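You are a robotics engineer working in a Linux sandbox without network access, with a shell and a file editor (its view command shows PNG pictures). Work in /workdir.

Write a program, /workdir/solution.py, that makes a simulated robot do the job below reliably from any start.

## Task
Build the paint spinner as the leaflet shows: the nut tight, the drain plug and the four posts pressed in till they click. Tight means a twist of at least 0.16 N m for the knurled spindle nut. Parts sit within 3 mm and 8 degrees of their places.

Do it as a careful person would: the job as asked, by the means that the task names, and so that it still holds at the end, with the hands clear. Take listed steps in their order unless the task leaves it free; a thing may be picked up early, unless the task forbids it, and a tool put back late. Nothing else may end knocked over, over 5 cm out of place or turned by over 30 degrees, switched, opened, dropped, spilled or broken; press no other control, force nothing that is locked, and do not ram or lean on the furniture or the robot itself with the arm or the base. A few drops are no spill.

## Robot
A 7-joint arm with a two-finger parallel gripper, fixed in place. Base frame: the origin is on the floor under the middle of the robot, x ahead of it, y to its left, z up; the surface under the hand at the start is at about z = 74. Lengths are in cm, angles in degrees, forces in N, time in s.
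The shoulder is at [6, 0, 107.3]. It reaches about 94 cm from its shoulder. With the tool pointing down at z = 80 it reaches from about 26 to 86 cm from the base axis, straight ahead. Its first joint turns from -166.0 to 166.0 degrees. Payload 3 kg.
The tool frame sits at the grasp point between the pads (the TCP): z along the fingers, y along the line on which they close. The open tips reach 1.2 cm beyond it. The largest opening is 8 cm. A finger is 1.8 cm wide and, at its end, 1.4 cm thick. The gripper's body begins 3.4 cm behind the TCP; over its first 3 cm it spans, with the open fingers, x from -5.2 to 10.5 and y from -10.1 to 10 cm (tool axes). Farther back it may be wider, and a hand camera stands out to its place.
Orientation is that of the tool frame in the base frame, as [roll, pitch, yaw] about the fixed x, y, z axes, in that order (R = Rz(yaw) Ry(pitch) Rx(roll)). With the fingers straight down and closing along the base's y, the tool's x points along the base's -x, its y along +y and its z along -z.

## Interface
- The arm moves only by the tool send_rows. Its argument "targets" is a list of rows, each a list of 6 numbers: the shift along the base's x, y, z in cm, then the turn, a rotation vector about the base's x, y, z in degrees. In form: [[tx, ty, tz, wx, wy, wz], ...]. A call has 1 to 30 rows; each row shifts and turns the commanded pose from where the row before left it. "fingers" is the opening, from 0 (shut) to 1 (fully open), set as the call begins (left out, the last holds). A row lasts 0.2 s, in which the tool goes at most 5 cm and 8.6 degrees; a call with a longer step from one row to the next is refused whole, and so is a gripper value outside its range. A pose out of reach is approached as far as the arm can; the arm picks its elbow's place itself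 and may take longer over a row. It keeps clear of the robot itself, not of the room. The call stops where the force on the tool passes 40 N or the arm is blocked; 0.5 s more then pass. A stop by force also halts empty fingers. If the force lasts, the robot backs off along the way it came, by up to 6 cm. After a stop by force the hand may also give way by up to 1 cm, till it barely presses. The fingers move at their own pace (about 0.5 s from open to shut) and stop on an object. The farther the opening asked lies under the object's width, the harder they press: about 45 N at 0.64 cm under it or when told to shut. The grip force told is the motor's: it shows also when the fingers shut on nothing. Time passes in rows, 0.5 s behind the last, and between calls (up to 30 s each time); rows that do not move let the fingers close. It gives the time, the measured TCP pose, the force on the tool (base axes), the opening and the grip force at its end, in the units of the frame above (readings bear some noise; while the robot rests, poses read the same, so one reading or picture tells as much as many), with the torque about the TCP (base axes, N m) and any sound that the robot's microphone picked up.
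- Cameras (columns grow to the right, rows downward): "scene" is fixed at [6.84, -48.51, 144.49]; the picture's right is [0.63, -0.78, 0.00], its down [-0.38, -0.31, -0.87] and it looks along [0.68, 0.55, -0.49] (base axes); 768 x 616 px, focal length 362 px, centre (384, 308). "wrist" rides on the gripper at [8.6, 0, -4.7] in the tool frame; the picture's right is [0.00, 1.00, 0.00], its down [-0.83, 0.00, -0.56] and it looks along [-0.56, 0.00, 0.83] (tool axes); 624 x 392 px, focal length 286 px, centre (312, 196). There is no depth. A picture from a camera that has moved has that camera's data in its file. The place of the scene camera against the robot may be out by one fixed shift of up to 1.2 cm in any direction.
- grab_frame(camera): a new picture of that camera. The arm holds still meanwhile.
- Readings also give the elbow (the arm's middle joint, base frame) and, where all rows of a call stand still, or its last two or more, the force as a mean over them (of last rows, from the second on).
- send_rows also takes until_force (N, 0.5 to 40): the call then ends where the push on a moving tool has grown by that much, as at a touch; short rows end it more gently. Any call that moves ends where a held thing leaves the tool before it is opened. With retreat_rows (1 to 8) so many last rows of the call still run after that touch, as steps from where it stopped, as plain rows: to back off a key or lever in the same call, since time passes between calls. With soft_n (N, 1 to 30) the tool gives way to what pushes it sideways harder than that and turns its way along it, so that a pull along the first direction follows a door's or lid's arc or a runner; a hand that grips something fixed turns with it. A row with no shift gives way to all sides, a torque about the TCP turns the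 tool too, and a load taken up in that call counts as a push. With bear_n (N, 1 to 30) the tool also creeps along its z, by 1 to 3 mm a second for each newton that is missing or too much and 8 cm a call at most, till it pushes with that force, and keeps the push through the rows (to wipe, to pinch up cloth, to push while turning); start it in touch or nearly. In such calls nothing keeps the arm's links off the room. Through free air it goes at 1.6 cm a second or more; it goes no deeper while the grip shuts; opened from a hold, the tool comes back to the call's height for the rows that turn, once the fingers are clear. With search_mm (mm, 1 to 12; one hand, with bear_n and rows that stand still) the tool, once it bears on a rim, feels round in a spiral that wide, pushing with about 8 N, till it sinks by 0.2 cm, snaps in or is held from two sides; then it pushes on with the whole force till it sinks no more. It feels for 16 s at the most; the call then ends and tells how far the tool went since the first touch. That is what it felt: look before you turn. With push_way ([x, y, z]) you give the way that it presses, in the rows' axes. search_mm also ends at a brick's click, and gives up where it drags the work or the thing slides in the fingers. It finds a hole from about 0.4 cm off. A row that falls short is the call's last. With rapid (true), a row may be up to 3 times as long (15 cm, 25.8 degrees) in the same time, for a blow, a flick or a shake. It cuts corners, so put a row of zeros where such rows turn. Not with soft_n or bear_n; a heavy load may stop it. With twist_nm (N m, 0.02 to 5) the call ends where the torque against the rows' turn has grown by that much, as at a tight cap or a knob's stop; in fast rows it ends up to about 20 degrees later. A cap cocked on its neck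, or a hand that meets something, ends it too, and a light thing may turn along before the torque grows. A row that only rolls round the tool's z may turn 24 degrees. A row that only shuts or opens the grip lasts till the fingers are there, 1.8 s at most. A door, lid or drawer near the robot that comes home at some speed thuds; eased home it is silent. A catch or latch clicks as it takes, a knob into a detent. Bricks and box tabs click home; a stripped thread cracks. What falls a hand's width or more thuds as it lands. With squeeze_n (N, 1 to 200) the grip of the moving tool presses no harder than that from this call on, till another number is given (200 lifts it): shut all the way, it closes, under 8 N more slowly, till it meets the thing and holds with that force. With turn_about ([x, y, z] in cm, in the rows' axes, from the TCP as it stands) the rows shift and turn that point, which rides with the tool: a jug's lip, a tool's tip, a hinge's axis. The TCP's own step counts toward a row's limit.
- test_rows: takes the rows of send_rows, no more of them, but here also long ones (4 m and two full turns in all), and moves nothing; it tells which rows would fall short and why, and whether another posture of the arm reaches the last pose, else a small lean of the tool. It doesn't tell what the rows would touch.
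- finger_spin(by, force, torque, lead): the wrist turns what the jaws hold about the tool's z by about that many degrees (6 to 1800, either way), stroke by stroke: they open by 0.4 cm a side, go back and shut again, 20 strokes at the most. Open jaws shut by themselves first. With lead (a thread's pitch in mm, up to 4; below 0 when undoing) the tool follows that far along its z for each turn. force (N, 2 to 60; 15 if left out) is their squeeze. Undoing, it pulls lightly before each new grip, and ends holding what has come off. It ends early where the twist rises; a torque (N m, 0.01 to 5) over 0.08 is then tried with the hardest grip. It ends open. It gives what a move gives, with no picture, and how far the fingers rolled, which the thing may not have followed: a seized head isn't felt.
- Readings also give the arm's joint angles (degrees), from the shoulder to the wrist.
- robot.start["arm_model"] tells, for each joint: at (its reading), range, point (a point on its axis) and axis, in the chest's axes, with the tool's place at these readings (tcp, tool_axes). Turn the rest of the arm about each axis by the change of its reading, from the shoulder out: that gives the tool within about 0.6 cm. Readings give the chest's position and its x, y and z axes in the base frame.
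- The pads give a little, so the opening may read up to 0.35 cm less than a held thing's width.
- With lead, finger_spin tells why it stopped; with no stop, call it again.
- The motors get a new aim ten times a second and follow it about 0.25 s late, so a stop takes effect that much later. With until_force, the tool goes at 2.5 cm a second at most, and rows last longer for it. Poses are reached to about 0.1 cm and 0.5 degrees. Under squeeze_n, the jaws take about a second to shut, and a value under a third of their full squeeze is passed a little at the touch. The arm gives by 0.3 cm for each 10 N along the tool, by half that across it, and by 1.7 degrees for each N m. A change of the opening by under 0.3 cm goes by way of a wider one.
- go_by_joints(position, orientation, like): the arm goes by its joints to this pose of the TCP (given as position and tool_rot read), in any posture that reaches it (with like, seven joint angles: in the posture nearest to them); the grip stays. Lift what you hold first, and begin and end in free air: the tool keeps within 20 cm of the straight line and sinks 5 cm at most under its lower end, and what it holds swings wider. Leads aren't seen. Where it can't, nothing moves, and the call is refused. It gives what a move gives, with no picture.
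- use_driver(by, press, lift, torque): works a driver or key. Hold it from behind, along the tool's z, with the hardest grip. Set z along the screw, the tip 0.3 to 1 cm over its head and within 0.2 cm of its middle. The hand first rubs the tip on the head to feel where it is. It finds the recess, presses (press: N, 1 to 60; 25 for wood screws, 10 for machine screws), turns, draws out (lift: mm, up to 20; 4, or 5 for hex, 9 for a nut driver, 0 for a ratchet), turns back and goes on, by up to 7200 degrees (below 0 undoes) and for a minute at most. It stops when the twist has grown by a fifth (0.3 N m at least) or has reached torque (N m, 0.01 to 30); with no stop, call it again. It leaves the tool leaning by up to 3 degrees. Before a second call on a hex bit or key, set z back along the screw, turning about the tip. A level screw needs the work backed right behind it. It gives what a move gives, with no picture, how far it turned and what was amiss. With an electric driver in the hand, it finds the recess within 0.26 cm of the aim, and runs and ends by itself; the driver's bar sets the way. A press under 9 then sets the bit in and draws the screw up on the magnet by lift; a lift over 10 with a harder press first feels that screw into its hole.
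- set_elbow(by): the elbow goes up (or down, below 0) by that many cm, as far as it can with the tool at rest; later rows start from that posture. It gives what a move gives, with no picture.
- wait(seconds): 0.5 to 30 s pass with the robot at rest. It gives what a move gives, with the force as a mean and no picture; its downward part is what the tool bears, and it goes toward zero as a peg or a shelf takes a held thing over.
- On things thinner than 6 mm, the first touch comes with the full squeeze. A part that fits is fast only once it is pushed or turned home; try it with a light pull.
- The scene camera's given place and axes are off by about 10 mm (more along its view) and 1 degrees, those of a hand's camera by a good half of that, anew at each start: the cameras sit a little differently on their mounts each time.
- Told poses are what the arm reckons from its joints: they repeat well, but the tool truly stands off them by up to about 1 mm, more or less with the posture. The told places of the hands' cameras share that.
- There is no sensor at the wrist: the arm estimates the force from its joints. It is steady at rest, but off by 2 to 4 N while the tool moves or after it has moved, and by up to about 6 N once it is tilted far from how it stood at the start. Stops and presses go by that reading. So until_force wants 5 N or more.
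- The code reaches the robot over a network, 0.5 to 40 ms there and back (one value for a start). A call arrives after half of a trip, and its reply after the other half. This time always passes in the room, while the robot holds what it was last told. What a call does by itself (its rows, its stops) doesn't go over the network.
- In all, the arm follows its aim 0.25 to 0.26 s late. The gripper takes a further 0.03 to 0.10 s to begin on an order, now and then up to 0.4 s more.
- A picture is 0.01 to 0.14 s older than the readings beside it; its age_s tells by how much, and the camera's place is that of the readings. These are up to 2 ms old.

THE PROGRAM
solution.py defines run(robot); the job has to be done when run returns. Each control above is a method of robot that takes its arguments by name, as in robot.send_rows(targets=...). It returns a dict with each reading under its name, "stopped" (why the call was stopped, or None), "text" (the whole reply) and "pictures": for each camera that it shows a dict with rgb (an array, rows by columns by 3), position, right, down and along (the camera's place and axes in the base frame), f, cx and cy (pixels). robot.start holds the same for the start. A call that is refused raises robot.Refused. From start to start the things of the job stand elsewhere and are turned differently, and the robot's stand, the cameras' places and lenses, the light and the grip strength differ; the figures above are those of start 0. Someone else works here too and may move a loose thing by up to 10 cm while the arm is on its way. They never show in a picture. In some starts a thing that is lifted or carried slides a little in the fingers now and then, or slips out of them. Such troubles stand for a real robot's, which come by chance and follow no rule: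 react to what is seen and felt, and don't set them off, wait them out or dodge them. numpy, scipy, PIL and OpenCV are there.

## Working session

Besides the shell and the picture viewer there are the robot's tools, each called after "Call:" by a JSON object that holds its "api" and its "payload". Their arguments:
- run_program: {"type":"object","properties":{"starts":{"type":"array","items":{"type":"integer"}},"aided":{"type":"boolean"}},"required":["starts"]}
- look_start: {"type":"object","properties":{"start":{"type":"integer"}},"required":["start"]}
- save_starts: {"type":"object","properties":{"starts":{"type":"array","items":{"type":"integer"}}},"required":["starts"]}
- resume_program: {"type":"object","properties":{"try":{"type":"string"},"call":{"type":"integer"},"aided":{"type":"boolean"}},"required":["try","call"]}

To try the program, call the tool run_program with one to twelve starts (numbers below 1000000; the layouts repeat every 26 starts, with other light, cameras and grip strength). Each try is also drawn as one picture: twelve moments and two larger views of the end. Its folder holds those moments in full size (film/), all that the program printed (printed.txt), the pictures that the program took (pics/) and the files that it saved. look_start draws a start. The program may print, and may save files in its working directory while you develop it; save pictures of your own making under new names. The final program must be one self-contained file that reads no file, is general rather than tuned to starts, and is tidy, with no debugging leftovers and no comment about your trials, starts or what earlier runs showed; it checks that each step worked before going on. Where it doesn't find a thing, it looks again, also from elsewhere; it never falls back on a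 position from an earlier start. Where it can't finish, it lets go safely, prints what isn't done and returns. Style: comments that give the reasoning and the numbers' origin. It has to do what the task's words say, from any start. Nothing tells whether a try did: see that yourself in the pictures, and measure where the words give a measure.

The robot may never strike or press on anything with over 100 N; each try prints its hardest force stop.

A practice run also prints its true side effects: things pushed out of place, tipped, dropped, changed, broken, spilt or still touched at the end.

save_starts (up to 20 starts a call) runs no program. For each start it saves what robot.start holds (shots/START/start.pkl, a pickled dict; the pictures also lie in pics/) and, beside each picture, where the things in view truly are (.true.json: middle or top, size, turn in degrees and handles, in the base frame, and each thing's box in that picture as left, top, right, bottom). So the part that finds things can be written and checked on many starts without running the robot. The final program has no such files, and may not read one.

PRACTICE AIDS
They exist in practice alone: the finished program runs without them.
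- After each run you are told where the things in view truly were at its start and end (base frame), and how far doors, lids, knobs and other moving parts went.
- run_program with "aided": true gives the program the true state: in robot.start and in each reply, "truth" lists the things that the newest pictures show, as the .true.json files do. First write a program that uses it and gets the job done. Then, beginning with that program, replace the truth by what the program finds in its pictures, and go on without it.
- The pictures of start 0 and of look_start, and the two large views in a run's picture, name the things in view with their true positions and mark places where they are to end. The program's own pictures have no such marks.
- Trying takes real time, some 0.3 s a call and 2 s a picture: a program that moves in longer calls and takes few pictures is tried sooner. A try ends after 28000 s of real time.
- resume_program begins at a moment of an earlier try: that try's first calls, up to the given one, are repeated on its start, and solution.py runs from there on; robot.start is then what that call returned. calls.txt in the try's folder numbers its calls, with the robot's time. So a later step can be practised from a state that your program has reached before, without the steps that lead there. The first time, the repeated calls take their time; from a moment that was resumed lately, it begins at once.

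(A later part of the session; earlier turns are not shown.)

```bash
cd /workdir && cut -c1-330 tmp/mc2.txt; cp -r src tmp/src_058; cat src/a_head.py src/b_shape.py
```

```text
ok   4 048_start143 drop yellow post tilt 90 spindle 7.0 az -110 z 2.5 range 68: yello:0.1 >0 redpo:0.0 >0 redpo:0.0 >0 nut:0.0 >0 washe:1.1 >0 yello:1.1 >0 redar:1.1 >0 nudge6 yello:13.1 >90 redar:0.5 yello:0.2 washe:0.0 nut:0.0 redpo:0.0 redpo:0.0 yello:0.1 yello:2.8 21s
FAIL 10 048_start144 drop yellow post tilt 90 spindle 4.8 az 142 z 2.5 range 63: yello:0.0 >0 redpo:0.0 >0 redpo:0.0 >0 nut:0.0 >0 washe:1.1 >0 yello:1.1 >0 redar:1.1 >0 nudge3 [the fingers can't get ] [the fingers can't get ] [the fingers can't get ] 58s
ok   17 048_start143 drop red post tilt 90 spindle 10.7 az -107 z 2.5 range 67: redpo:0.0 >0 nut:0.0 >0 washe:1.1 >0 yello:1.1 >0 redar:1.1 >0 nudge4 redar:0.5 yello:0.2 washe:0.0 nut:0.0 redpo:2.4 21s
FAIL 31 044_start115 drop yellow post tilt 90 spindle 7.6 az -150 z 2.5 range 66: redpo:0.0 >0 redpo:0.0 >0 nut:0.0 >0 washe:1.1 >0 yello:1.1 >0 redar:1.1 >0 nudge6 nudge4 [the fingers can't get ] [the fingers can't get ] [the fingers can't get ] 88s
ok   42 040_start104 drop red post tilt 90 spindle 8.4 az -101 z 2.5 range 71: nut:0.0 >0 washe:1.1 >0 yello:1.1 >0 redar:1.1 >0 redpo:12.5 >90 redar:0.8 yello:0.2 washe:0.0 nut:0.0 redpo:3.4 4s
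ok   46 044_start114 drop yellow post tilt 90 spindle 6.8 az 143 z 2.5 range 68: redpo:0.0 >0 redpo:0.0 >0 nut:0.0 >0 washe:1.1 >0 yello:1.1 >0 redar:1.1 >0 yello:12.2 >90 redar:0.6 yello:0.2 washe:0.0 nut:0.0 redpo:0.0 redpo:0.0 yello:0.0 yello:4.2 6s
FAIL 55 048_start150 move red post tilt 0 spindle 26.7 az -36 z 0.0 range 90: [the red post is beyond] redpo:0.0 >0 nut:0.0 >0 washe:1.1 >0 yello:1.1 >0 redar:1.2 >0 [the fingers can't get ] [the fingers can't get ] 46s
FAIL 56 044_start108 drop red post tilt 90 spindle 3.2 az 32 z 2.5 range 68: nut:0.0 >0 washe:1.1 >0 yello:1.1 >0 redar:1.1 >0 [the fingers can't get ] [the fingers can't get ] [the fingers can't get ] 40s
ok   74 /040_start93 drop yellow post tilt 90 spindle 7.5 az -119 z 2.4 range 66: redpo:0.0 >0 redpo:0.0 >0 nut:0.0 >0 washe:1.1 >0 yello:1.1 >0 redar:1.1 >0 yello:12.4 >90 redar:0.3 yello:0.2 washe:0.0 nut:0.0 redpo:0.0 redpo:0.0 yello:0.1 yello:4.8 5s
ok   98 044_start107 move yellow post tilt 0 spindle 42.4 az -46 z 0.0 range 93: [the yellow post is bey] yello:0.0 >0 redpo:0.0 >0 redpo:0.0 >0 nut:0.0 >0 washe:1.1 >0 yello:1.1 >0 redar:1.1 >0 redar:12.9 >0 rake redar:0.3 yello:0.2 washe:0.0 nut:0.0 redpo:0.0 redpo:0.0 yello:0.0 yello:0.1 29s
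FAIL 101 044_start106 drop yellow post tilt 90 spindle 4.5 az -137 z 2.5 range 62: yello:0.0 >0 redpo:0.0 >0 redpo:0.0 >0 nut:0.0 >0 washe:1.1 >0 yello:1.1 >0 redar:1.1 >0 nudge4 [the fingers can't get ] [the fingers can't get ] [the fingers can't get ] 61s
ok   114 /040_start92 drop red post tilt 90 spindle 8.7 az -116 z 2.5 range 60: nut:0.0 >0 washe:1.1 >0 yello:1.1 >0 redar:1.2 >0 redpo:13.6 >90 redar:0.8 yello:0.2 washe:0.0 nut:0.0 redpo:0.0 redpo:2.5 3s
"""Builds the paint spinner of the leaflet with a 7-joint arm and its hand camera.

Order (the leaflet's): bowl, drain plug, sleeve, bearing, shield, hub, red arm, yellow arm
across it, washer, nut, and each post into the arm of its own colour.

Things are found by colour, then measured by laying the edges of their known shapes on the
edges in the pictures. The same fit tells how a part sits in the fingers and whether it has
come to sit at its place. Lengths are in cm, angles in degrees, forces in N.
"""
import collections
import contextlib
import copy
import functools
import itertools
import operator

import cv2
import numpy as np
from scipy import ndimage
from scipy.spatial import cKDTree
from scipy.spatial.transform import Rotation
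from scipy.stats import qmc

X, Y, Z = np.eye(3)
LEVEL = X + Y  # as a factor, it takes the height out of a vector
first = operator.itemgetter(0)


# ---------------------------------------------------------------- geometry

def turn(vector):
    """The matrix of a rotation vector."""
    return cv2.Rodrigues(np.radians(np.asarray(vector, float)))[0]


def turn_of(matrix):
    return Rotation.from_matrix(matrix).as_rotvec(degrees=True)


def length(v):
    return np.linalg.norm(v, axis=-1)


def unit(v):
    v = np.asarray(v, float)
    return v / np.maximum(length(v), 1e-9)[..., None]


def heading(v):
    return np.degrees(np.arctan2(v[1], v[0]))


def toward(angle):
    return turn(Z * angle)[:, 0]


def wrap(angle, period=360):
    return (angle + period / 2) % period - period / 2


def angle_between(a, b):
    return np.degrees(np.arctan2(length(np.cross(a, b)), np.dot(a, b)))


def swing(a, b):
    """The smallest rotation that takes direction a to direction b."""
    axis = np.cross(a, b)
    if length(axis) < 1e-9:
        axis = np.cross(a, X if abs(a[0]) < 0.9 else Y)
    return turn(unit(axis) * angle_between(a, b))


class Pose:
    """A frame: its origin p, and its axes as the columns of R."""

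    def __init__(self, p=(0, 0, 0), R=np.eye(3)):
        self.p, self.R = np.array(p, float), np.array(R, float)

    def __matmul__(self, other):
        return Pose(self.out(other.p), self.R @ other.R)

    def out(self, points):
        return np.asarray(points) @ self.R.T + self.p

    def into(self, points):
        return (np.asarray(points) - self.p) @ self.R

    def inverse(self):
        return Pose(-self.p @ self.R, self.R.T)

    def shifted(self, by):
        return Pose(self.p + by, self.R)

    def at_height(self, z):
        return Pose([*self.p[:2], z], self.R)

    @property
    def axis(self):
        return self.R[:, 2]

    @property
    def tilt(self):
        return angle_between(self.axis, Z)

    @property
    def yaw(self):
        return heading(self.R[:, 0])


def ring(radius, count):
    angles = np.linspace(0, 2 * np.pi, count, endpoint=False)
    return np.c_[np.cos(angles), np.sin(angles), np.zeros(count)] * radius


def lattice(*axes):
    return np.stack(np.meshgrid(*axes, indexing="ij"), -1)


def without(things, *left_out):
    return [thing for thing in things if thing not in left_out]


def upright(p, yaw=0.0):
    return Pose(p, turn(Z * yaw))


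# ---------------------------------------------------------------- shapes

# The colours that pixels are sorted into, as bits; BARE is the table's.
BARE, WOOD, GREY, BLACK, SLATE, BLUE, GREEN, RED, YELLOW, KNOWN = (1 << k for k in range(10))


class Shape:
    """A solid made of drums and blocks less its bores, with the edges that a picture shows.

    Its frame has z along the axis and the origin in the middle of the underside. It is looked for
    by its colour, and may show the other colours too.
    """

    def __init__(self, colour, others=0):
        self.colour, self.colours, self.spacing = colour, colour | others, 0.15
        self.solids, self.bores, self.walls = [], [], []
        self.points, self.tangents = np.zeros((0, 3)), np.zeros((0, 3))
        self.weights = np.zeros(0)

    def edge(self, points, tangents, weight):
        if weight:
            self.points = np.vstack([self.points, points])
            self.tangents = np.vstack([self.tangents, np.broadcast_to(tangents, points.shape)])
            self.weights = np.r_[self.weights, np.full(len(points), float(weight))]
        return self

    def circle(self, r, z, weight=1, at=(0, 0)):
        radial = ring(1, int(np.clip(2 * np.pi * r / self.spacing, 20, 120)))
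        return self.edge(radial * r + [*at, z], np.cross(Z, radial), weight)

    def line(self, a, b, weight=1):
        a, b = np.array(a, float), np.array(b, float)
        n = int(np.clip(length(b - a) / self.spacing, 4, 50))
        return self.edge(a + np.outer((np.arange(n) + 1) / (n + 1), b - a), unit(b - a), weight)

    def rectangle(self, half, z, weight=1):
        corners = [(half[0] * i, half[1] * j, z) for i, j in ((1, 1), (-1, 1), (-1, -1), (1, -1))]
        for k in range(4):
            self.line(corners[k - 1], corners[k], weight)
        return self

    def drum(self, r, z0, z1, low=0.5, top=1, wall=1, bevel=0.0):
        """A cylinder; low, top and wall say how much its rims and its outline count."""
        self.solids.append((r, z0, z1, (0, 0)))
        if wall:
            n = int(np.clip((z1 - z0) / self.spacing, 3, 30))
            self.walls.append((r, np.linspace(z0, z1, n + 2)[1:-1], wall))
        return self.circle(r - bevel, z0 + bevel, low).circle(r - bevel, z1 - bevel, top)

    def block(self, half, z0, z1, low=0.5, top=1, wall=1):
        self.solids.append((half, z0, z1, (0, 0)))
        for i, j in ((1, 1), (-1, 1), (-1, -1), (1, -1)):
            self.line((half[0] * i, half[1] * j, z0), (half[0] * i, half[1] * j, z1), wall)
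        return self.rectangle(half, z0, low).rectangle(half, z1, top)

    def bore(self, size, z0, z1, at=(0, 0), top=1, low=0.2):
        """A round or square hole through the solids given so far."""
        self.bores.append(((size, z0 - 0.01, z1 + 0.01, at), len(self.solids)))
        if np.isscalar(size):
            return self.circle(size, z1, top, at).circle(size, z0, low, at)
        return self.rectangle(size, z1, top).rectangle(size, z0, low)

    @staticmethod
    def prism_gap(prism, points):
        size, z0, z1, at = prism
        x, y, z = points[..., 0] - at[0], points[..., 1] - at[1], points[..., 2]
        if np.isscalar(size):
            side = np.sqrt(x * x + y * y) - size
        else:
            side = np.maximum(abs(x) - size[0], abs(y) - size[1])
        return side, np.maximum(z0 - z, z - z1)

    def gap(self, points):
        """About how far the points are from the solid; below 0 inside it."""
        best = np.full(points.shape[:-1], np.inf)
        for k, solid in enumerate(self.solids):
            gap = np.maximum(*self.prism_gap(solid, points))
            for bore, count in self.bores:
                if k < count:
                    gap = np.maximum(gap, -self.prism_gap(bore, points)[0])
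            best = np.minimum(best, gap)
        return best

    def height(self):
        return max(solid[2] for solid in self.solids)

    def radius(self):
        return max(np.linalg.norm(solid[0]) for solid in self.solids)

    def ball(self):
        return np.hypot(self.radius, self.height / 2)

    def flip(self):
        """Turns it upside down where it is."""
        return Pose(Z * self.height, turn(X * 180))

    def corners(self):
        """For each solid, the points that span it."""
        rims = [ring(size, 24) if np.isscalar(size) else lattice((-1, 1), (-1, 1), [0]).reshape(4, 3) * [*size, 0]
                for size, *_ in self.solids]
        return [np.vstack([rim + Z * z0, rim + Z * z1]) for rim, (_, z0, z1, _) in zip(rims, self.solids)]

    def layer(self, inner, outer):
        """Up to 100 points, spread evenly, whose gap lies between the two."""
        reach = abs(np.vstack(self.corners)).max(0) + max(outer, 0)
        points = qmc.scale(qmc.Halton(3, scramble=False).random(4000), [*-reach[:2], -max(outer, 0)], reach)
        gap = self.gap(points)
        return points[(gap > inner) & (gap < outer)][:100]

    def body(self):
        return self.layer(-np.inf, -0.07)

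    def halo(self):
        return self.layer(0.2 + self.ball / 20, 0.6 + self.ball / 10)

    def skin(self):
        """Points on the solids' upper and lower faces, closer together than a finger is thick."""
        step, faces = max(0.9, self.ball / 10), []
        for corners in self.corners:
            for rim in np.split(corners, 2):
                half = rim.max(0)
                spans = [np.linspace(-h, h, int(2 * h / step) + 2) for h in half[:2]]
                faces.append(lattice(*spans, half[2:]).reshape(-1, 3))
        points = np.vstack([*faces, *self.corners, self.points[::2]])
        return points[self.gap(points) < 0.02]

    def hides(self, points, eye):
        """Which points the solid hides from the eye (all in the shape's frame)."""
        way = unit(eye - points)
        offset = Z * self.height / 2 - points
        along = np.sum(offset * way, -1)
        chord = np.sqrt(np.maximum(self.ball ** 2 - np.sum(offset ** 2, -1) + along ** 2, 0))
        enter, leave = np.maximum(along - chord, 0), np.minimum(along + chord, length(eye - points))
        hidden = leave > enter
        if hidden.any():
            share = np.linspace(0, 1, int(np.clip(self.ball * 12, 24, 90))) ** 1.5
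            steps = enter[hidden, None] + (leave - enter)[hidden, None] * share
            probes = points[hidden, None] + way[hidden, None] * steps[..., None]
            hidden[hidden] = self.gap(probes.astype(np.float32)).min(1) < -0.07
        return hidden

    def outline(self, eye):
        """The edge points that the eye sees, with their tangents and weights."""
        points, tangents, weights = [self.points], [self.tangents], [self.weights]
        for r, heights, weight in self.walls:
            if length(eye[:2]) > r * 1.2:
                spread = np.degrees(np.arccos(r / length(eye[:2])))
                for side in (-spread, spread):
                    points.append(toward(heading(eye) + side) * r + np.outer(heights, Z))
                    tangents.append(np.tile(Z, (len(heights), 1)))
                    weights.append(np.full(len(heights), float(wall_share(eye) * weight)))
        points, tangents, weights = np.vstack(points), np.vstack(tangents), np.hstack(weights)
        seen = ~self.hides(points, eye)
        return points[seen], tangents[seen], weights[seen]


def wall_share(eye):
    """A wall seen almost end on covers few pixels, and counts for less."""
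    return min(1.0, 1.5 * length(eye[:2]) / length(eye))
```

```bash
cd /workdir && cat src/d_fit.py src/e_find.py
```

```text
# ---------------------------------------------------------------- pictures

# The hand camera's told place in the tool frame; its axes are right, down and along.
MOUNT = Pose((8.58, 0, -4.71), np.array([(0, 1, 0), (-0.827, 0, -0.5622), (-0.5622, 0, 0.827)]).T)
FAINT_EDGE, CLEAR_EDGE = 0.025, 0.10  # contrast of the pictures' grain, and of a plain edge


def tints(rgb):
    """Log of red over green, green over blue, and brightness: the light only adds to each."""
    red, green, blue = np.moveaxis(rgb + 2, -1, 0)
    return np.log(red / green), np.log(green / blue), np.log((red + green + blue) / 3)


class Lens:
    """How the camera sits off its told place, and how the table looks through it."""

    def __init__(self):
        self.values, self.offset, self.table_tint = np.zeros(6), Pose(), None

    def set(self, values):
        self.values, self.offset = values, Pose(values[:3], turn(values[3:]))

    def balance(self, views):
        """Under any colour cast, the table is the brownest large surface: by 0.3 against floor and walls."""
        warm, yellow, light = tints(np.array([view.smooth[::4, ::4] for view in views]))
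        lit = light > np.median(light) - 0.5
        brown = lit & (warm + yellow > np.percentile((warm + yellow)[lit], 85) - 0.12)
        self.table_tint = [np.median(tint[brown]) for tint in (warm, yellow, light)]


class View:
    """A picture and where it was taken from."""

    def __init__(self, picture, lens, opening):
        axes = np.array([picture[key] for key in ("right", "down", "along")], float).T
        self.told = Pose(picture["position"], Rotation.from_matrix(axes).as_matrix())
        self.f, self.centre = picture["f"], np.array([picture["cx"], picture["cy"]]) - 0.5
        self.smooth = cv2.GaussianBlur(np.asarray(picture["rgb"], np.float32), (0, 0), 0.7)
        self.size = np.array(self.smooth.shape[1::-1])
        self.lens, self.opening = lens, opening
        self.mask_fingers()

    @property
    def camera(self):
        return self.told @ self.lens.offset

    def pixels(self, points):
        q = self.camera.into(points)
        return self.centre + self.f * q[..., :2] / np.maximum(q[..., 2:], 0.01)

    def mask(self, bodies):
        """The pixels covered by convex bodies, each given by its corners."""
        mask = np.zeros(self.smooth.shape[:2], np.uint8)
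        for corners in bodies:
            corners = corners[self.camera.into(corners)[:, 2] > 1]
            if len(corners):
                hull = cv2.convexHull(np.round(self.pixels(corners)).astype(np.int32))
                cv2.fillConvexPoly(mask, hull, 1)
                cv2.polylines(mask, [hull], True, 1, 4)
        return mask > 0

    def mask_fingers(self):
        tool = self.told @ MOUNT.inverse()
        finger = np.array([(x, self.opening / 2 + y, z) for x in (-1, 1)
                           for y, z in ((0, 1.15), (1.5, 1.15), (0, -3), (2.6, -3))])
        self.fingers = self.mask([tool.out(finger * [1, side, 1]) for side in (-1, 1)])

    def shows(self, points):
        """Which points lie in the picture and not behind a finger, and their rows and columns."""
        pixels = self.pixels(points)
        seen = np.all((pixels > 4) & (pixels < self.size - 5), -1)
        column, row = np.moveaxis((pixels * seen[..., None] + 0.5).astype(int), -1, 0)
        return seen & ~self.fingers[row, column], (row, column)

    def sees(self, points, screens):
        """Which points it shows with none of the screening things before them."""
        seen, eye = self.shows(points)[0], self.camera.p
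        middle = points.mean(0) if len(points) else eye
        way, spread = unit(middle - eye), length(points - middle).max(initial=0)
        for screen in screens:
            if seen.any() and length(np.cross(screen.centre - eye, way)) < screen.shape.ball + spread:
                seen[seen] = ~screen.shape.hides(screen.pose.into(points[seen]), screen.pose.into(eye))
        return seen

    def colours(self):
        """Each pixel's colour. The limits lie between the materials' measured tints, less the table's."""
        warm, yellow, light = (a - b for a, b in zip(tints(self.smooth), self.lens.table_tint))
        brown, plain = warm + yellow, abs(warm - yellow) < 0.22
        rules = {
            RED: (warm - yellow > 0.22) & (light > -1.5),
            YELLOW: (yellow > 0.45) & (warm > -0.3) & (light > -1.5),
            GREEN: (warm < -0.6) & (yellow > -0.1),
            BLUE: brown < -1.08,
            SLATE: (brown < -0.6) & plain,
            BLACK: (brown < -0.12) & (light < -0.5) | (light < -1.5),
            GREY: (brown < -0.22) & plain,
            WOOD: (yellow - warm > 0.07) & (brown > -0.1),
            BARE: plain,
        }
        return np.select(list(rules.values()), list(rules)).astype(np.uint16)

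    def unexplained(self, things):
        """The colours, with those pixels marked KNOWN that the given things account for."""
        colours = self.colours.copy()
        for thing in things:
            covered = self.mask([thing.pose.out(corners) for corners in thing.shape.corners])
            colours[covered & (colours & thing.shape.colours > 0)] = KNOWN
        return colours

    def slopes(self):
        """The products xx, xy and yy of the colours' slopes, in the measure of contrast."""
        x, y = (cv2.Sobel(self.smooth, -1, *order, scale=1.5 / 8) for order in ((1, 0), (0, 1)))
        level = cv2.blur(self.smooth.mean(2), (7, 7)) + 25
        return np.dstack([np.sum(a * b, 2) / level ** 2 for a, b in ((x, x), (x, y), (y, y))])

    def contrast(self, pixels, normals, offsets):
        """How sharply the colour changes across the normals, as a share of the brightness."""
        ahead, behind = (
            cv2.remap(self.smooth, np.float32(pixels[:, None] + normals[:, None] * (offsets + step)[:, None]),
                      None, cv2.INTER_LINEAR, borderMode=cv2.BORDER_REPLICATE) for step in (0.75, -0.75))
        return length(ahead - behind) / ((ahead + behind).mean((1, 2))[:, None] / 2 + 25)

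    def outline(self, thing, screens):
        """The thing's visible edge points (own frame), their pixels, normals and weights."""
        points, tangents, weights = thing.shape.outline(thing.pose.into(self.camera.p))
        seen = self.sees(thing.pose.out(points), screens)
        points, tangents, weights = points[seen], tangents[seen], weights[seen]
        pixels = self.pixels(thing.pose.out(points))
        along = unit(self.pixels(thing.pose.out(points + 0.01 * tangents)) - pixels)
        return points, pixels, along[:, ::-1] * [1, -1], weights

    def match(self, thing, reach, screens):
        """Pairs the thing's edge points with the picture's edges within reach (pixels)."""
        points, pixels, normals, weights = self.outline(thing, screens)
        if not len(points):
            return Match(points, pixels, normals, weights, weights)
        offsets = np.arange(-reach - 0.5, reach + 0.6, 0.5)
        c = self.contrast(pixels, normals, offsets)
        left, mid, right = c[:, :-2], c[:, 1:-1], c[:, 2:]
        clear = np.clip((mid - FAINT_EDGE) / (CLEAR_EDGE - FAINT_EDGE), 0, 1) * (mid >= left) * (mid > right)
        merit = clear * (1 + mid) * np.exp(-(offsets[1:-1] / reach) ** 2)
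        row, best = np.arange(len(points)), merit.argmax(1)
        left, mid, right = left[row, best], mid[row, best], right[row, best]
        fine = np.clip(0.25 * (right - left) / np.maximum(2 * mid - left - right, 1e-6), -0.25, 0.25)
        found = pixels + normals * (offsets[best + 1] + fine)[:, None]
        return Match(points, found, normals, weights, clear[row, best])

    def match_patch(self, thing, *_):
        """Pairs the bounds of the thing's main body with those of the largest patch of its colour.

        That is rough, but right however far off the thing or the lens is thought to be.
        """
        patch = cv2.morphologyEx(np.uint8(self.colours == thing.shape.colour), cv2.MORPH_OPEN, np.ones((5, 5)))
        contours = cv2.findContours(patch, cv2.RETR_EXTERNAL, cv2.CHAIN_APPROX_SIMPLE)[0]
        border = max(contours, key=cv2.contourArea, default=np.zeros((1, 1, 2), int))[:, 0]
        corners, normals = thing.shape.corners[0], ring(1, 24)[:, :2]
        points = corners[(self.pixels(thing.pose.out(corners)) @ normals.T).argmax(0)]
        found = border[(border @ normals.T).argmax(0)]
        return Match(points, found, normals, np.ones(24), np.all((found > 2) & (found < self.size - 3), 1))


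# ---------------------------------------------------------------- fitting shapes to pictures

Match = collections.namedtuple("Match", "points found normals weights clear")


def misses(view, thing, match):
    return np.sum((view.pixels(thing.pose.out(match.points)) - match.found) * match.normals, 1)


def solve(residuals, weights, start, spread, scale):
    """Robust Gauss-Newton. The values are drawn to 0 with the given standard deviations."""
    values, free = np.array(start, float), np.flatnonzero(spread)
    prior, r = np.diag(1 / spread[free] ** 2), residuals(values)
    J = np.array([(residuals(values + 1e-3 * np.eye(len(values))[k]) - r) / 1e-3 for k in free])
    for _ in range(4):
        w = weights / (1 + (r / scale) ** 2) ** 2
        values[free] -= np.linalg.solve((J * w) @ J.T + prior, (J * w) @ r + prior @ values[free])
        r = residuals(values)
    return values


def fit(things, views, spread, reaches, screens=(), lens_spread=0, pivot=None, pair=View.match):
    """Moves the things, and the lens if it has any spread, till their edges lie on the pictures'.

    spread says how far a thing may be off along and about the axes; 0 holds it fast. Given a pivot
    (a frame), the things move as one, about that. Edges are paired anew for each of the reaches.
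    """
    lens, pivots = views[0].lens, [pivot or Pose(thing.centre) for thing in things]
    before = [frame.inverse() @ thing.pose for frame, thing in zip(pivots, things)]
    spreads = np.r_[np.full(6, lens_spread), np.tile(spread, 1 if pivot else len(things))]
    values = np.r_[lens.values, np.zeros(len(spreads) - 6)]

    def residuals(values):
        lens.set(values[:6])
        moves = itertools.cycle(values[6:].reshape(-1, 2, 3))
        for thing, frame, pose, (shift, twist) in zip(things, pivots, before, moves):
            thing.pose = frame @ Pose(shift, turn(twist)) @ pose
        return np.concatenate([misses(*sight) for sight in sights])

    for reach in reaches:
        sights = [(view, thing, pair(view, thing, reach, without(screens, thing)))
                  for view in views for thing in things]
        sights = [sight for sight in sights if sight[2].clear.any()]
        if sights:
            weights = np.concatenate([match.weights * match.clear for _, _, match in sights])
            values = solve(residuals, weights, values, spreads, 0.3 + reach / 3)


def slide(thing, views, shifts, screens):
    """Shifts the thing by that one of the shifts which lays most of its edges on the pictures'."""
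    merit = np.zeros(len(shifts))
    for view in views:
        outline = view.outline(thing, without(screens, thing))
        points, _, normals, weights = (a[::len(a) // 80 + 1] for a in outline)
        seen, at = view.shows(thing.pose.out(points) + shifts[:, None])
        products = normals[:, [0, 0, 1]] * normals[:, [0, 1, 1]] * [1, 2, 1]
        slopes = view.slopes[at]
        # An edge that runs across the expected one counts for nothing.
        across = 2 * np.einsum("spk,pk->sp", slopes, products) - slopes[..., 0] - slopes[..., 2]
        merit += (seen * np.minimum(np.sqrt(np.maximum(across, 0)), 2 * CLEAR_EDGE)) @ weights
    if merit.any():
        thing.pose = thing.pose.shifted(shifts[merit.argmax()])


def square(reach, step):
    """Level shifts up to the reach."""
    span = np.arange(-int(reach / step), int(reach / step) + 1) * step
    return lattice(span, span, [0]).reshape(-1, 3)


def edge_support(thing, views, screens):
    """The share of the thing's visible edges that the pictures have within about a pixel."""
    found = total = 0.0
    for view in views:
        match = view.match(thing, 2, without(screens, thing))
        found += np.sum(match.weights * match.clear * np.exp(-(misses(view, thing, match) / 1.3) ** 4))
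        total += match.weights.sum()
    return found / (total + 3)


def colour_support(thing, views, screens):
    """How far the thing's visible body has its colours, and how much of it is visible."""
    points, right = thing.pose.out(thing.shape.body), []
    for view in views:
        seen = points[view.sees(points, without(screens, thing))]
        right.extend(view.colours[view.shows(seen)[1]] & thing.shape.colours > 0)
    enough = 0.35 if thing.shape.colours & GREY else 0.7  # steel walls mirror the table
    return min(1, sum(right) / (len(right) + 1) / enough), len(right) / len(points)


def support(thing, views, screens):
    return edge_support(thing, views, screens) * colour_support(thing, views, screens)[0]


def scale_votes(arm, views, screens):
    """How many of the arm's scale marks show as dark lines, less those that ought to and don't."""
    votes = 0
    for view, x in itertools.product(views, ARM_MARKS):
        patch = arm.pose.out(lattice(x + np.linspace(-0.4, 0.4, 17), np.linspace(-0.6, 0.6, 13), [arm.shape.height]))
        if unit(view.camera.p - arm.centre) @ arm.pose.axis > 0.3 and view.sees(patch[8, ::6, 0], screens).all():
            profile = view.smooth[view.shows(patch)[1]].mean((1, 2, 3))
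            votes += 1 if profile.min() < (1 - 2 * FAINT_EDGE) * np.median(profile) else -1
    return votes


# ---------------------------------------------------------------- finding things

STANDING, ANYHOW = (1, 1, 0, 0, 0, 10), (1, 1, 0.5, 10, 10, 10)  # spreads for fit
FOUND = 0.5  # support: things score 0.6 to 0.95 where they are, look-alikes and shadows under 0.4
GLIMPSED = 0.35  # will do for a thing at the very place where it is expected


class Scan:
    """Several views, read together: a thing has its colour at its place in all that show it."""

    def __init__(self, views, known):
        self.views, self.known = views, list(known)
        self.colours = {view: view.unexplained(known) for view in views}

    def share(self, colours, points):
        """How far the views agree that the points have one of the colours; near views count more."""
        votes, voters = np.zeros((2, *points.shape[:-1]))
        for view in self.views:
            seen, at = view.shows(points)
            colour, weight = self.colours[view][at], seen / np.sum((points - view.camera.p) ** 2, -1)
            votes += weight * (colour & colours > 0)
            voters += weight * np.where(colour == KNOWN, 0.25, 1)
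        return votes / (voters + 1e-4)

    def nearest(self, point):
        """The scan of just those few views that show the point best."""
        near, showing = copy.copy(self), [view for view in self.views if view.shows(point)[0]]
        near.views = sorted(showing, key=lambda view: length(view.camera.p - point))[:5]
        return near

    def spots(self, kind, area, allowed):
        """The likeliest places of the kind's colour on a level lattice, the best first."""
        shape, cell = SHAPES[kind], length(area[1, 0] - area[0, 0])
        share = np.zeros(allowed.shape, np.float32)
        share[allowed] = self.share(shape.colour, area[allowed] + Z * np.clip(shape.height, 0.5, 1.2))
        blur = min(shape.radius * 0.6, 4) / cell
        share = ndimage.gaussian_filter(share, blur) - 0.7 * ndimage.gaussian_filter(share, 3 * blur)
        peaks = (share == ndimage.maximum_filter(share, int(3 * blur) | 1)) & (share > 0.03)
        return area[peaks][np.argsort(-share[peaks])]

    def guesses(self, kind, spot, turns):
        """For each turn, the thing where its body best covers its colour round the spot; best first."""
        shape = SHAPES[kind]
        cell = 0.2 + shape.ball / 80
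        slack = int((0.7 + 0.4 * shape.ball) / cell)
        reach = slack + int((1.1 * shape.ball + 1.2) / cell)
        bodies = [Thing(kind).put(spot, R) for R in turns]
        for thing in bodies:
            # An arm may lie on its rests or on the table; between the two, the fit finds either.
            on_rests = "arm" in kind and thing.pose.tilt < 1 and spot[2] < TABLE + 0.1
            thing.pose.p[2] += spot[2] - thing.lowest + 0.9 * on_rests
        cells = [np.round((thing.pose.out(np.vstack([shape.body, shape.halo])) - spot) / cell).astype(int)
                 for thing in bodies]
        span = np.arange(-reach, reach + 1)
        volume = spot + cell * lattice(span, span, np.arange(max(c[:, 2].max() for c in cells) + 1))
        share = self.share(shape.colours, volume)
        shifts = square(slack, 1)
        worth = np.r_[np.full(len(shape.body), 1 / len(shape.body)), np.full(len(shape.halo), -1 / len(shape.halo))]
        merits = []
        for thing, own in zip(bodies, cells):
            x, y, z = np.moveaxis(own + shifts[:, None] + [reach, reach, 0], -1, 0)
            merit = (share[x, y, z] * (z >= 0)) @ worth
            thing.pose = thing.pose.shifted(cell * shifts[merit.argmax()])
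            merits.append(merit.max())
        return [bodies[k] for k in np.argsort(merits)[::-1] if merits[k] > 0.15]

    def identify(self, kind, spot):
        """The thing of this kind at the spot, however it lies, with its support."""
        near, best = self.nearest(spot + Z), (0.0, None)
        for odd, turns in enumerate(lies(kind)):
            if not near.views or best[0] > 0.8 or not turns:
                break
            for thing in near.guesses(kind, spot, turns)[:8 if odd else 6 if kind == "hub" else 3]:
                best = max(best, near.judge(thing, odd), key=first)
        if kind in PEGS and best[1] and best[1].pose.tilt > 30:
            # Only the small peg tells which way round a pin lies: try it end for end.
            ends = Pose(Z * (SHAPES[kind].height + PEGS[kind]), turn(X * 180))
            best = max(best, near.judge(Thing(kind, best[1].pose @ ends), True), key=first)
        return best

    def judge(self, thing, odd):
        """Fits the thing, in its usual lie or in an odd one, and scores it."""
        spread = ANYHOW if odd or "arm" in thing.kind else STANDING
        slide(thing, self.views, square(3.5 if thing.kind == "bowl" else 0.8, 0.13), self.known)
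        reaches = (10, 8, 5, 3, 2) if spread is ANYHOW and thing.shape.ball > 4 else (3, 3, 2)
        fit([thing], self.views, spread, reaches, self.known)
        if "arm" in thing.kind:
            faces = thing, Thing(thing.kind, thing.pose @ thing.shape.flip)
            thing = max(faces, key=lambda face: scale_votes(face, self.views, self.known))
        # Seen edge-on, a washer would pass for any line.
        views = [view for view in self.views
                 if thing.kind != "washer" or abs(unit(view.camera.p - thing.centre) @ thing.pose.axis) > 0.2]
        return support(thing, views, self.known) - self.doubt(thing, odd), thing

    def doubt(self, thing, odd):
        """What speaks against a find: it is inside something, leans on air, or has been fitted more freely."""
        skin = thing.pose.out(thing.shape.skin)
        gap = min(other.shape.gap(other.pose.into(skin)).min() for other in self.known)
        doubt = 0.5 * (gap < -0.8)  # deeper than two things' errors add up to
        if odd:
            unpropped = thing.lean > 12 and gap > 0.5
            doubt += 0.06 + np.clip(max(-gap, TABLE - thing.lowest) - 0.2, 0.2 * unpropped, 0.25)
        return doubt

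    def find(self, kind, area, allowed):
        best = FOUND, None
        for spot in self.spots(kind, area, allowed)[:5]:
            best = max(best, self.identify(kind, spot), key=first)
            if best[0] > 0.7:
                break
        return best

    def trace(self, kind, places):
        """Finds a thing at one of the places by its edges alone, as it takes for grey on grey."""
        near, best = self.nearest(places.mean(0)), (FOUND, None)
        shifts = (places[:, None] + square(0.14, 0.133)).reshape(-1, 3) - places.mean(0)
        for R in itertools.chain(*lies(kind)):
            thing = Thing(kind).put(places.mean(0), R)
            if near.views and thing.lean < 1:
                thing.pose.p[2] += thing.centre[2] - thing.lowest
                slide(thing, near.views, shifts, [])
                best = max(best, near.judge(thing, thing.pose.tilt > 1), key=first)
            if best[0] > 0.7:
                break
        return best

    def table(self, area):
        """Which points of the lattice lie on the table top, a finger's width from its edge."""
        bare = ndimage.binary_opening(self.share(BARE, area) > 0.5, iterations=8)
        patches = ndimage.label(bare)[0]
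        largest = np.argwhere(patches == np.bincount(patches[bare], minlength=1).argmax())
        top = np.zeros(bare.shape, np.uint8)
        cv2.fillConvexPoly(top, cv2.convexHull(np.int32(largest[:, ::-1])), 1)
        return ndimage.binary_erosion(top, iterations=6)

    def leaflet(self, area, table):
        """The leaflet stands where the bare table ends in the longest straight line of white."""
        area, table = area[::3, ::3], table[::3, ::3]
        white, bare = (np.float32(self.share(colour, area) * table) for colour in (GREY, BARE))
        window = lattice(*[np.arange(-23, 24) * length(area[1, 0] - area[0, 0])] * 2, [0])[:, :, 0]
        merits = []
        for yaw in range(-90, 90, 3):
            behind, along, _ = np.moveaxis(window @ turn(Z * yaw), -1, 0)
            bands = [np.float32((abs(behind - offset) < 1.5) & (abs(along) < 21)) for offset in (1.5, -1.5)]
            merits.append(np.prod([cv2.filter2D(a, -1, b / b.sum()) for a, b in zip((white, bare), bands)], 0))
        k, i, j = np.unravel_index(np.argmax(merits), np.shape(merits))
        R = turn(Z * (3 * k - 90)) @ turn(-Y * 60)  # it leans back by 30 degrees
        sheet = Thing("leaflet").put(area[i, j] + R[:, 0] * 14.85, R)
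        fit([sheet], self.views, (2, 2, 0.1, 2, 2, 5), (10, 6, 3))
        return sheet


def lies(kind):
    """The turns in which a thing usually stands, and those in which it may lie or lean."""
    oblong = not np.isscalar(SHAPES[kind].solids[0][0])
    usual = [turn(Z * yaw) for yaw in (range(0, 180, 5) if oblong else range(0, 90, 15) if kind == "hub" else [0])]
    if "arm" in kind:
        return usual, [R @ turn(lean) for R in usual for lean in (X * -35, X * 35, X * 90, Y * -20, Y * 20)]
    if oblong:
        return usual, []
    tilts = (10, 25) if kind == "bowl" else (35, 65, 90) if kind in REVERSIBLE else (35, 65, 90, 120)
    return usual, [turn(X * 180)] + [turn(Z * yaw) @ turn(Y * tilt) for yaw in range(0, 360, 30) for tilt in tilts]
```

```bash
cd /workdir && cat src/f_motion.py; sed -n 272,280p src/i_job.py; awk 'length>120{print FILENAME":"FNR": "length}' src/*.py
```

```text
# ---------------------------------------------------------------- the arm

# From the arm model: the shoulder, the two links, and the wrist's place behind and beside the TCP.
SHOULDER = np.array([6.0, 0.0, 107.3])
UPPER_ARM, UPPER_ARM_BEND, FOREARM, FOREARM_BEND = 32.66, 14.6, 39.28, 12.1
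WRIST_BACK, WRIST_SIDE = 20.7, 8.8
# Its joints' ranges, less a margin, and less the stretched elbow and twisted wrist where rows go astray.
JOINT_RANGES = np.array([(-160, -97, -160, 33, -110, -24, -198), (160, 97, 160, 168, 110, 170, 108)])
EASY_RANGE = 80  # how far from the shoulder the fingers still come straight down on the table
WRIST_GIVE = 1.7  # degrees for each N m
FINGERS_DOWN = np.diag([-1.0, 1.0, -1.0])
FULL_OPENING = 8.0
STILL = [0.0] * 6
SQUEEZE = 27  # ample for the heaviest part, and within any gripper's strength
TIP = 1.17  # how far the fingertips reach beyond the TCP, as felt on the table


def hand_turn(yaw, lean=0.0):
    """Fingers down, the camera looking toward yaw, the tips then swung that way by lean."""
    return turn(Z * yaw) @ turn(-Y * lean) @ FINGERS_DOWN


def bearing_of(point):
    return heading(np.asarray(point)[:2] - SHOULDER[:2])


def range_of(point):
    return length(np.asarray(point)[..., :2] - SHOULDER[:2])


def around(bearing, distance, z):
    return np.r_[SHOULDER[:2], z] + toward(bearing) * distance


Posture = collections.namedtuple("Posture", "joints wrist forearm")


@functools.lru_cache(maxsize=4)
def posture(tool):
    """The arm with its elbow up: its joint angles (the fourth 0 beyond reach) and two links' frames."""
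    knuckle = tool.p - WRIST_BACK * tool.axis - SHOULDER
    outward = swing(-Z, tool.axis) @ toward(heading(knuckle))
    angles = np.radians(np.arange(-100, 101, 2))
    side = np.outer(np.cos(angles), outward) + np.outer(np.sin(angles), np.cross(tool.axis, outward))
    wrist = knuckle - WRIST_SIDE * side
    span = length(wrist)
    rise = np.arcsin(wrist[:, 2] / span)
    corner = [np.arccos(np.clip((a * a + span ** 2 - b * b) / (2 * a * span), -1, 1))
              for a, b in ((UPPER_ARM, FOREARM), (FOREARM, UPPER_ARM))]
    upper = rise + corner[0] + np.radians(UPPER_ARM_BEND)
    lower = rise - corner[1] - np.radians(FOREARM_BEND)
    level = unit(wrist * LEVEL)
    forearm = level * np.cos(lower)[:, None] + np.outer(np.sin(lower), Z)
    # The sixth joint's axis has to be square to the forearm.
    hinge = np.cross(tool.axis, side)
    k = np.argmin(abs(np.sum(hinge * forearm, 1)) + 0.03 * abs(angles))
    across = np.cross(level[k], Z)
    joints = np.degrees([
        np.arctan2(level[k, 1], level[k, 0]), np.pi / 2 - upper[k], 0,
        (upper[k] - lower[k]) * (span[k] < UPPER_ARM + FOREARM - 0.25),
        np.arctan2(np.cross(across, hinge[k]) @ forearm[k], across @ hinge[k]),
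        np.arctan2(forearm[k] @ side[k], forearm[k] @ tool.axis),
        np.arctan2(side[k] @ tool.R[:, 1], -side[k] @ tool.R[:, 0])])
    joints[6] = wrap(joints[6] + 45) - 45
    frames = [np.c_[np.cross(hinge[k], z), hinge[k], z] for z in (tool.axis, forearm[k])]
    return Posture(joints, *(Pose(SHOULDER + wrist[k], R) for R in frames))


def strain(tool):
    """0 for a pose in easy reach, growing toward the joints' ends, and endless beyond them."""
    j = posture(tool).joints
    spare = np.r_[j - JOINT_RANGES[0], JOINT_RANGES[1] - j]
    return np.inf if spare.min() < 0 else np.sum(np.maximum(1 - spare / 20, 0))


def to_polar(tool):
    """Bearing, range, height, lean (2) and roll: the values in which ways are drawn straight.

    That keeps a way within reach, and the roll on the side that the last joint allows.
    """
    bearing = bearing_of(tool.p)
    local = turn(-Z * bearing) @ tool.R
    lean = swing(-Z, local[:, 2])
    roll = heading(-(lean.T @ local)[:, 0])
    seventh = posture(tool).joints[6]
    return np.r_[bearing, range_of(tool.p), tool.p[2], turn_of(lean)[:2], wrap(roll + seventh) - seventh]


def from_polar(v):
    return Pose(around(*v[:3]), turn(Z * v[0]) @ turn([v[3], v[4], 0]) @ hand_turn(v[5]))


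def sweep(start, goal, step):
    """The poses of a way round the robot, no more than a row apart."""
    a, b = to_polar(start), to_polar(goal)
    d = b - a
    distance = length(np.array([np.radians(d[0]) * max(a[1], b[1]), d[1], d[2]]))
    n = int(max(distance / step, (abs(d[0] + d[5]) + length(d[3:5])) / 7.5)) + 1
    return [from_polar(a + d * (k + 1) / n) for k in range(n)]


def rows_between(a, b, step=4.9):
    change = np.r_[b.p - a.p, turn_of(b.R @ a.R.T)]
    n = int(max(length(change[:3]) / step, length(change[3:]) / 8.5)) + 1
    return [(change / n).tolist()] * n


def viewpoint(point, yaw, lean, distance):
    """The tool pose that has the point in the middle of the picture, at that distance."""
    R = hand_turn(yaw, lean)
    return Pose(point - R @ MOUNT.out(Z * distance), R)


class Setback(Exception):
    """A step has not worked, and may be tried again."""


class Arm:
    """The robot's controls, with the latest readings and the pose that was last commanded."""

    def __init__(self, robot):
        self.robot, self.lens, self.clicked = robot, Lens(), False
        self.note(robot.start)
        self.aim = self.pose

    def note(self, reply):
        self.reply = reply
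        self.pose = Pose(reply["position"],
                         Rotation.from_euler("xyz", reply["tool_rot"], degrees=True).as_matrix())
        self.opening = reply["grip_width"]
        self.stopped = reply["stopped"] or ""
        self.clicked |= "snap" in str(reply.get("heard", ""))

    def send(self, rows, goal, **options):
        """Runs the rows that lead to the goal; tells whether the tool got there."""
        for k in range(0, len(rows), 30):
            self.note(self.robot.send_rows(targets=rows[k:k + 30], **options))
            if self.stopped:
                break
        arrived = not self.stopped and self.near(goal, 0.8, 2.5)
        self.aim = goal if arrived else self.pose
        return arrived

    def near(self, goal, distance, angle):
        return length(goal.p - self.pose.p) < distance and length(turn_of(goal.R @ self.pose.R.T)) < angle

    def follow(self, poses, step=4.9, **options):
        rows = [row for a, b in zip([self.aim] + poses, poses) for row in rows_between(a, b, step)]
        return self.send(rows, poses[-1], **options)

    def settle(self, goal, within=(0.06, 0.06, 0.12)):
        """Makes up for what the joints' friction leaves short of a nearby goal.

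        Each move scatters by about 0.035 cm of itself, so only a part of the error is taken off.
        """
        for _ in range(5):
            if np.any(abs(goal.p - self.pose.p) > within):
                self.send([[*map(float, 0.6 * (goal.p - self.pose.p)), 0.0, 0.0, 0.0]], goal)
        self.aim = goal

    def feel(self, goal, step, force=6):
        """Goes to the goal unless it meets something; 6 N is just over the force's error."""
        return self.follow([goal], step, until_force=force)

    def approach(self, goal, step):
        """Feels along a way that ought to be free. The force's error can feign a touch, so it tries twice."""
        return self.feel(goal, step) or self.feel(goal, step, 9)

    def press(self, force, search):
        """Bears down, and feels round for a way in if the part sits on a rim."""
        self.send([STILL] * 3, self.aim, bear_n=force, search_mm=search, push_way=[0, 0, -1])
        self.aim = self.pose

    def square_up(self, limit):
        """Rows let the elbow drift sideways, which would end at a joint's limit: bring it back up."""
        if abs(self.reply["joint angles"][2]) > limit:
            angles = Rotation.from_matrix(self.aim.R).as_euler("xyz", degrees=True)
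            with contextlib.suppress(self.robot.Refused):
                self.note(self.robot.go_by_joints(position=self.aim.p.tolist(), orientation=angles.tolist(),
                                                  like=posture(self.aim).joints.tolist()))

    def spin(self, angle, torque, lead):
        self.note(self.robot.finger_spin(by=angle, force=SQUEEZE, torque=torque, lead=lead))
        self.aim = self.pose

    def open(self, width):
        self.send([STILL] * 2, self.aim, fingers=float(min(width / FULL_OPENING, 1)))

    def shut(self):
        """Softly at first, so that a part lines itself up with the pads."""
        for squeeze in (6, SQUEEZE):
            self.send([STILL] * 6, self.aim, fingers=0.0, squeeze_n=squeeze)

    def look(self):
        return View(self.robot.grab_frame(camera="wrist")["pictures"]["wrist"], self.lens, self.opening)


ORDER = ("bowl", "plug", "sleeve", "bearing", "shield", "hub", "red arm", "yellow arm", "washer", "nut",
         "red post", "red post", "yellow post", "yellow post")
# Where to try when a part catches: a sunflower's spiral, as dense as the nut's play of 0.1 cm needs.
ASIDES = [toward(137.5 * k) * 0.09 * np.sqrt(k + 1) for k in range(1, 28)]
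ATTEMPTS = 8


class Builder(Hands):
    """Takes the leaflet's steps, and sees that each has worked."""
src/h_bench.py:230: 121
src/h_bench.py:285: 124
```

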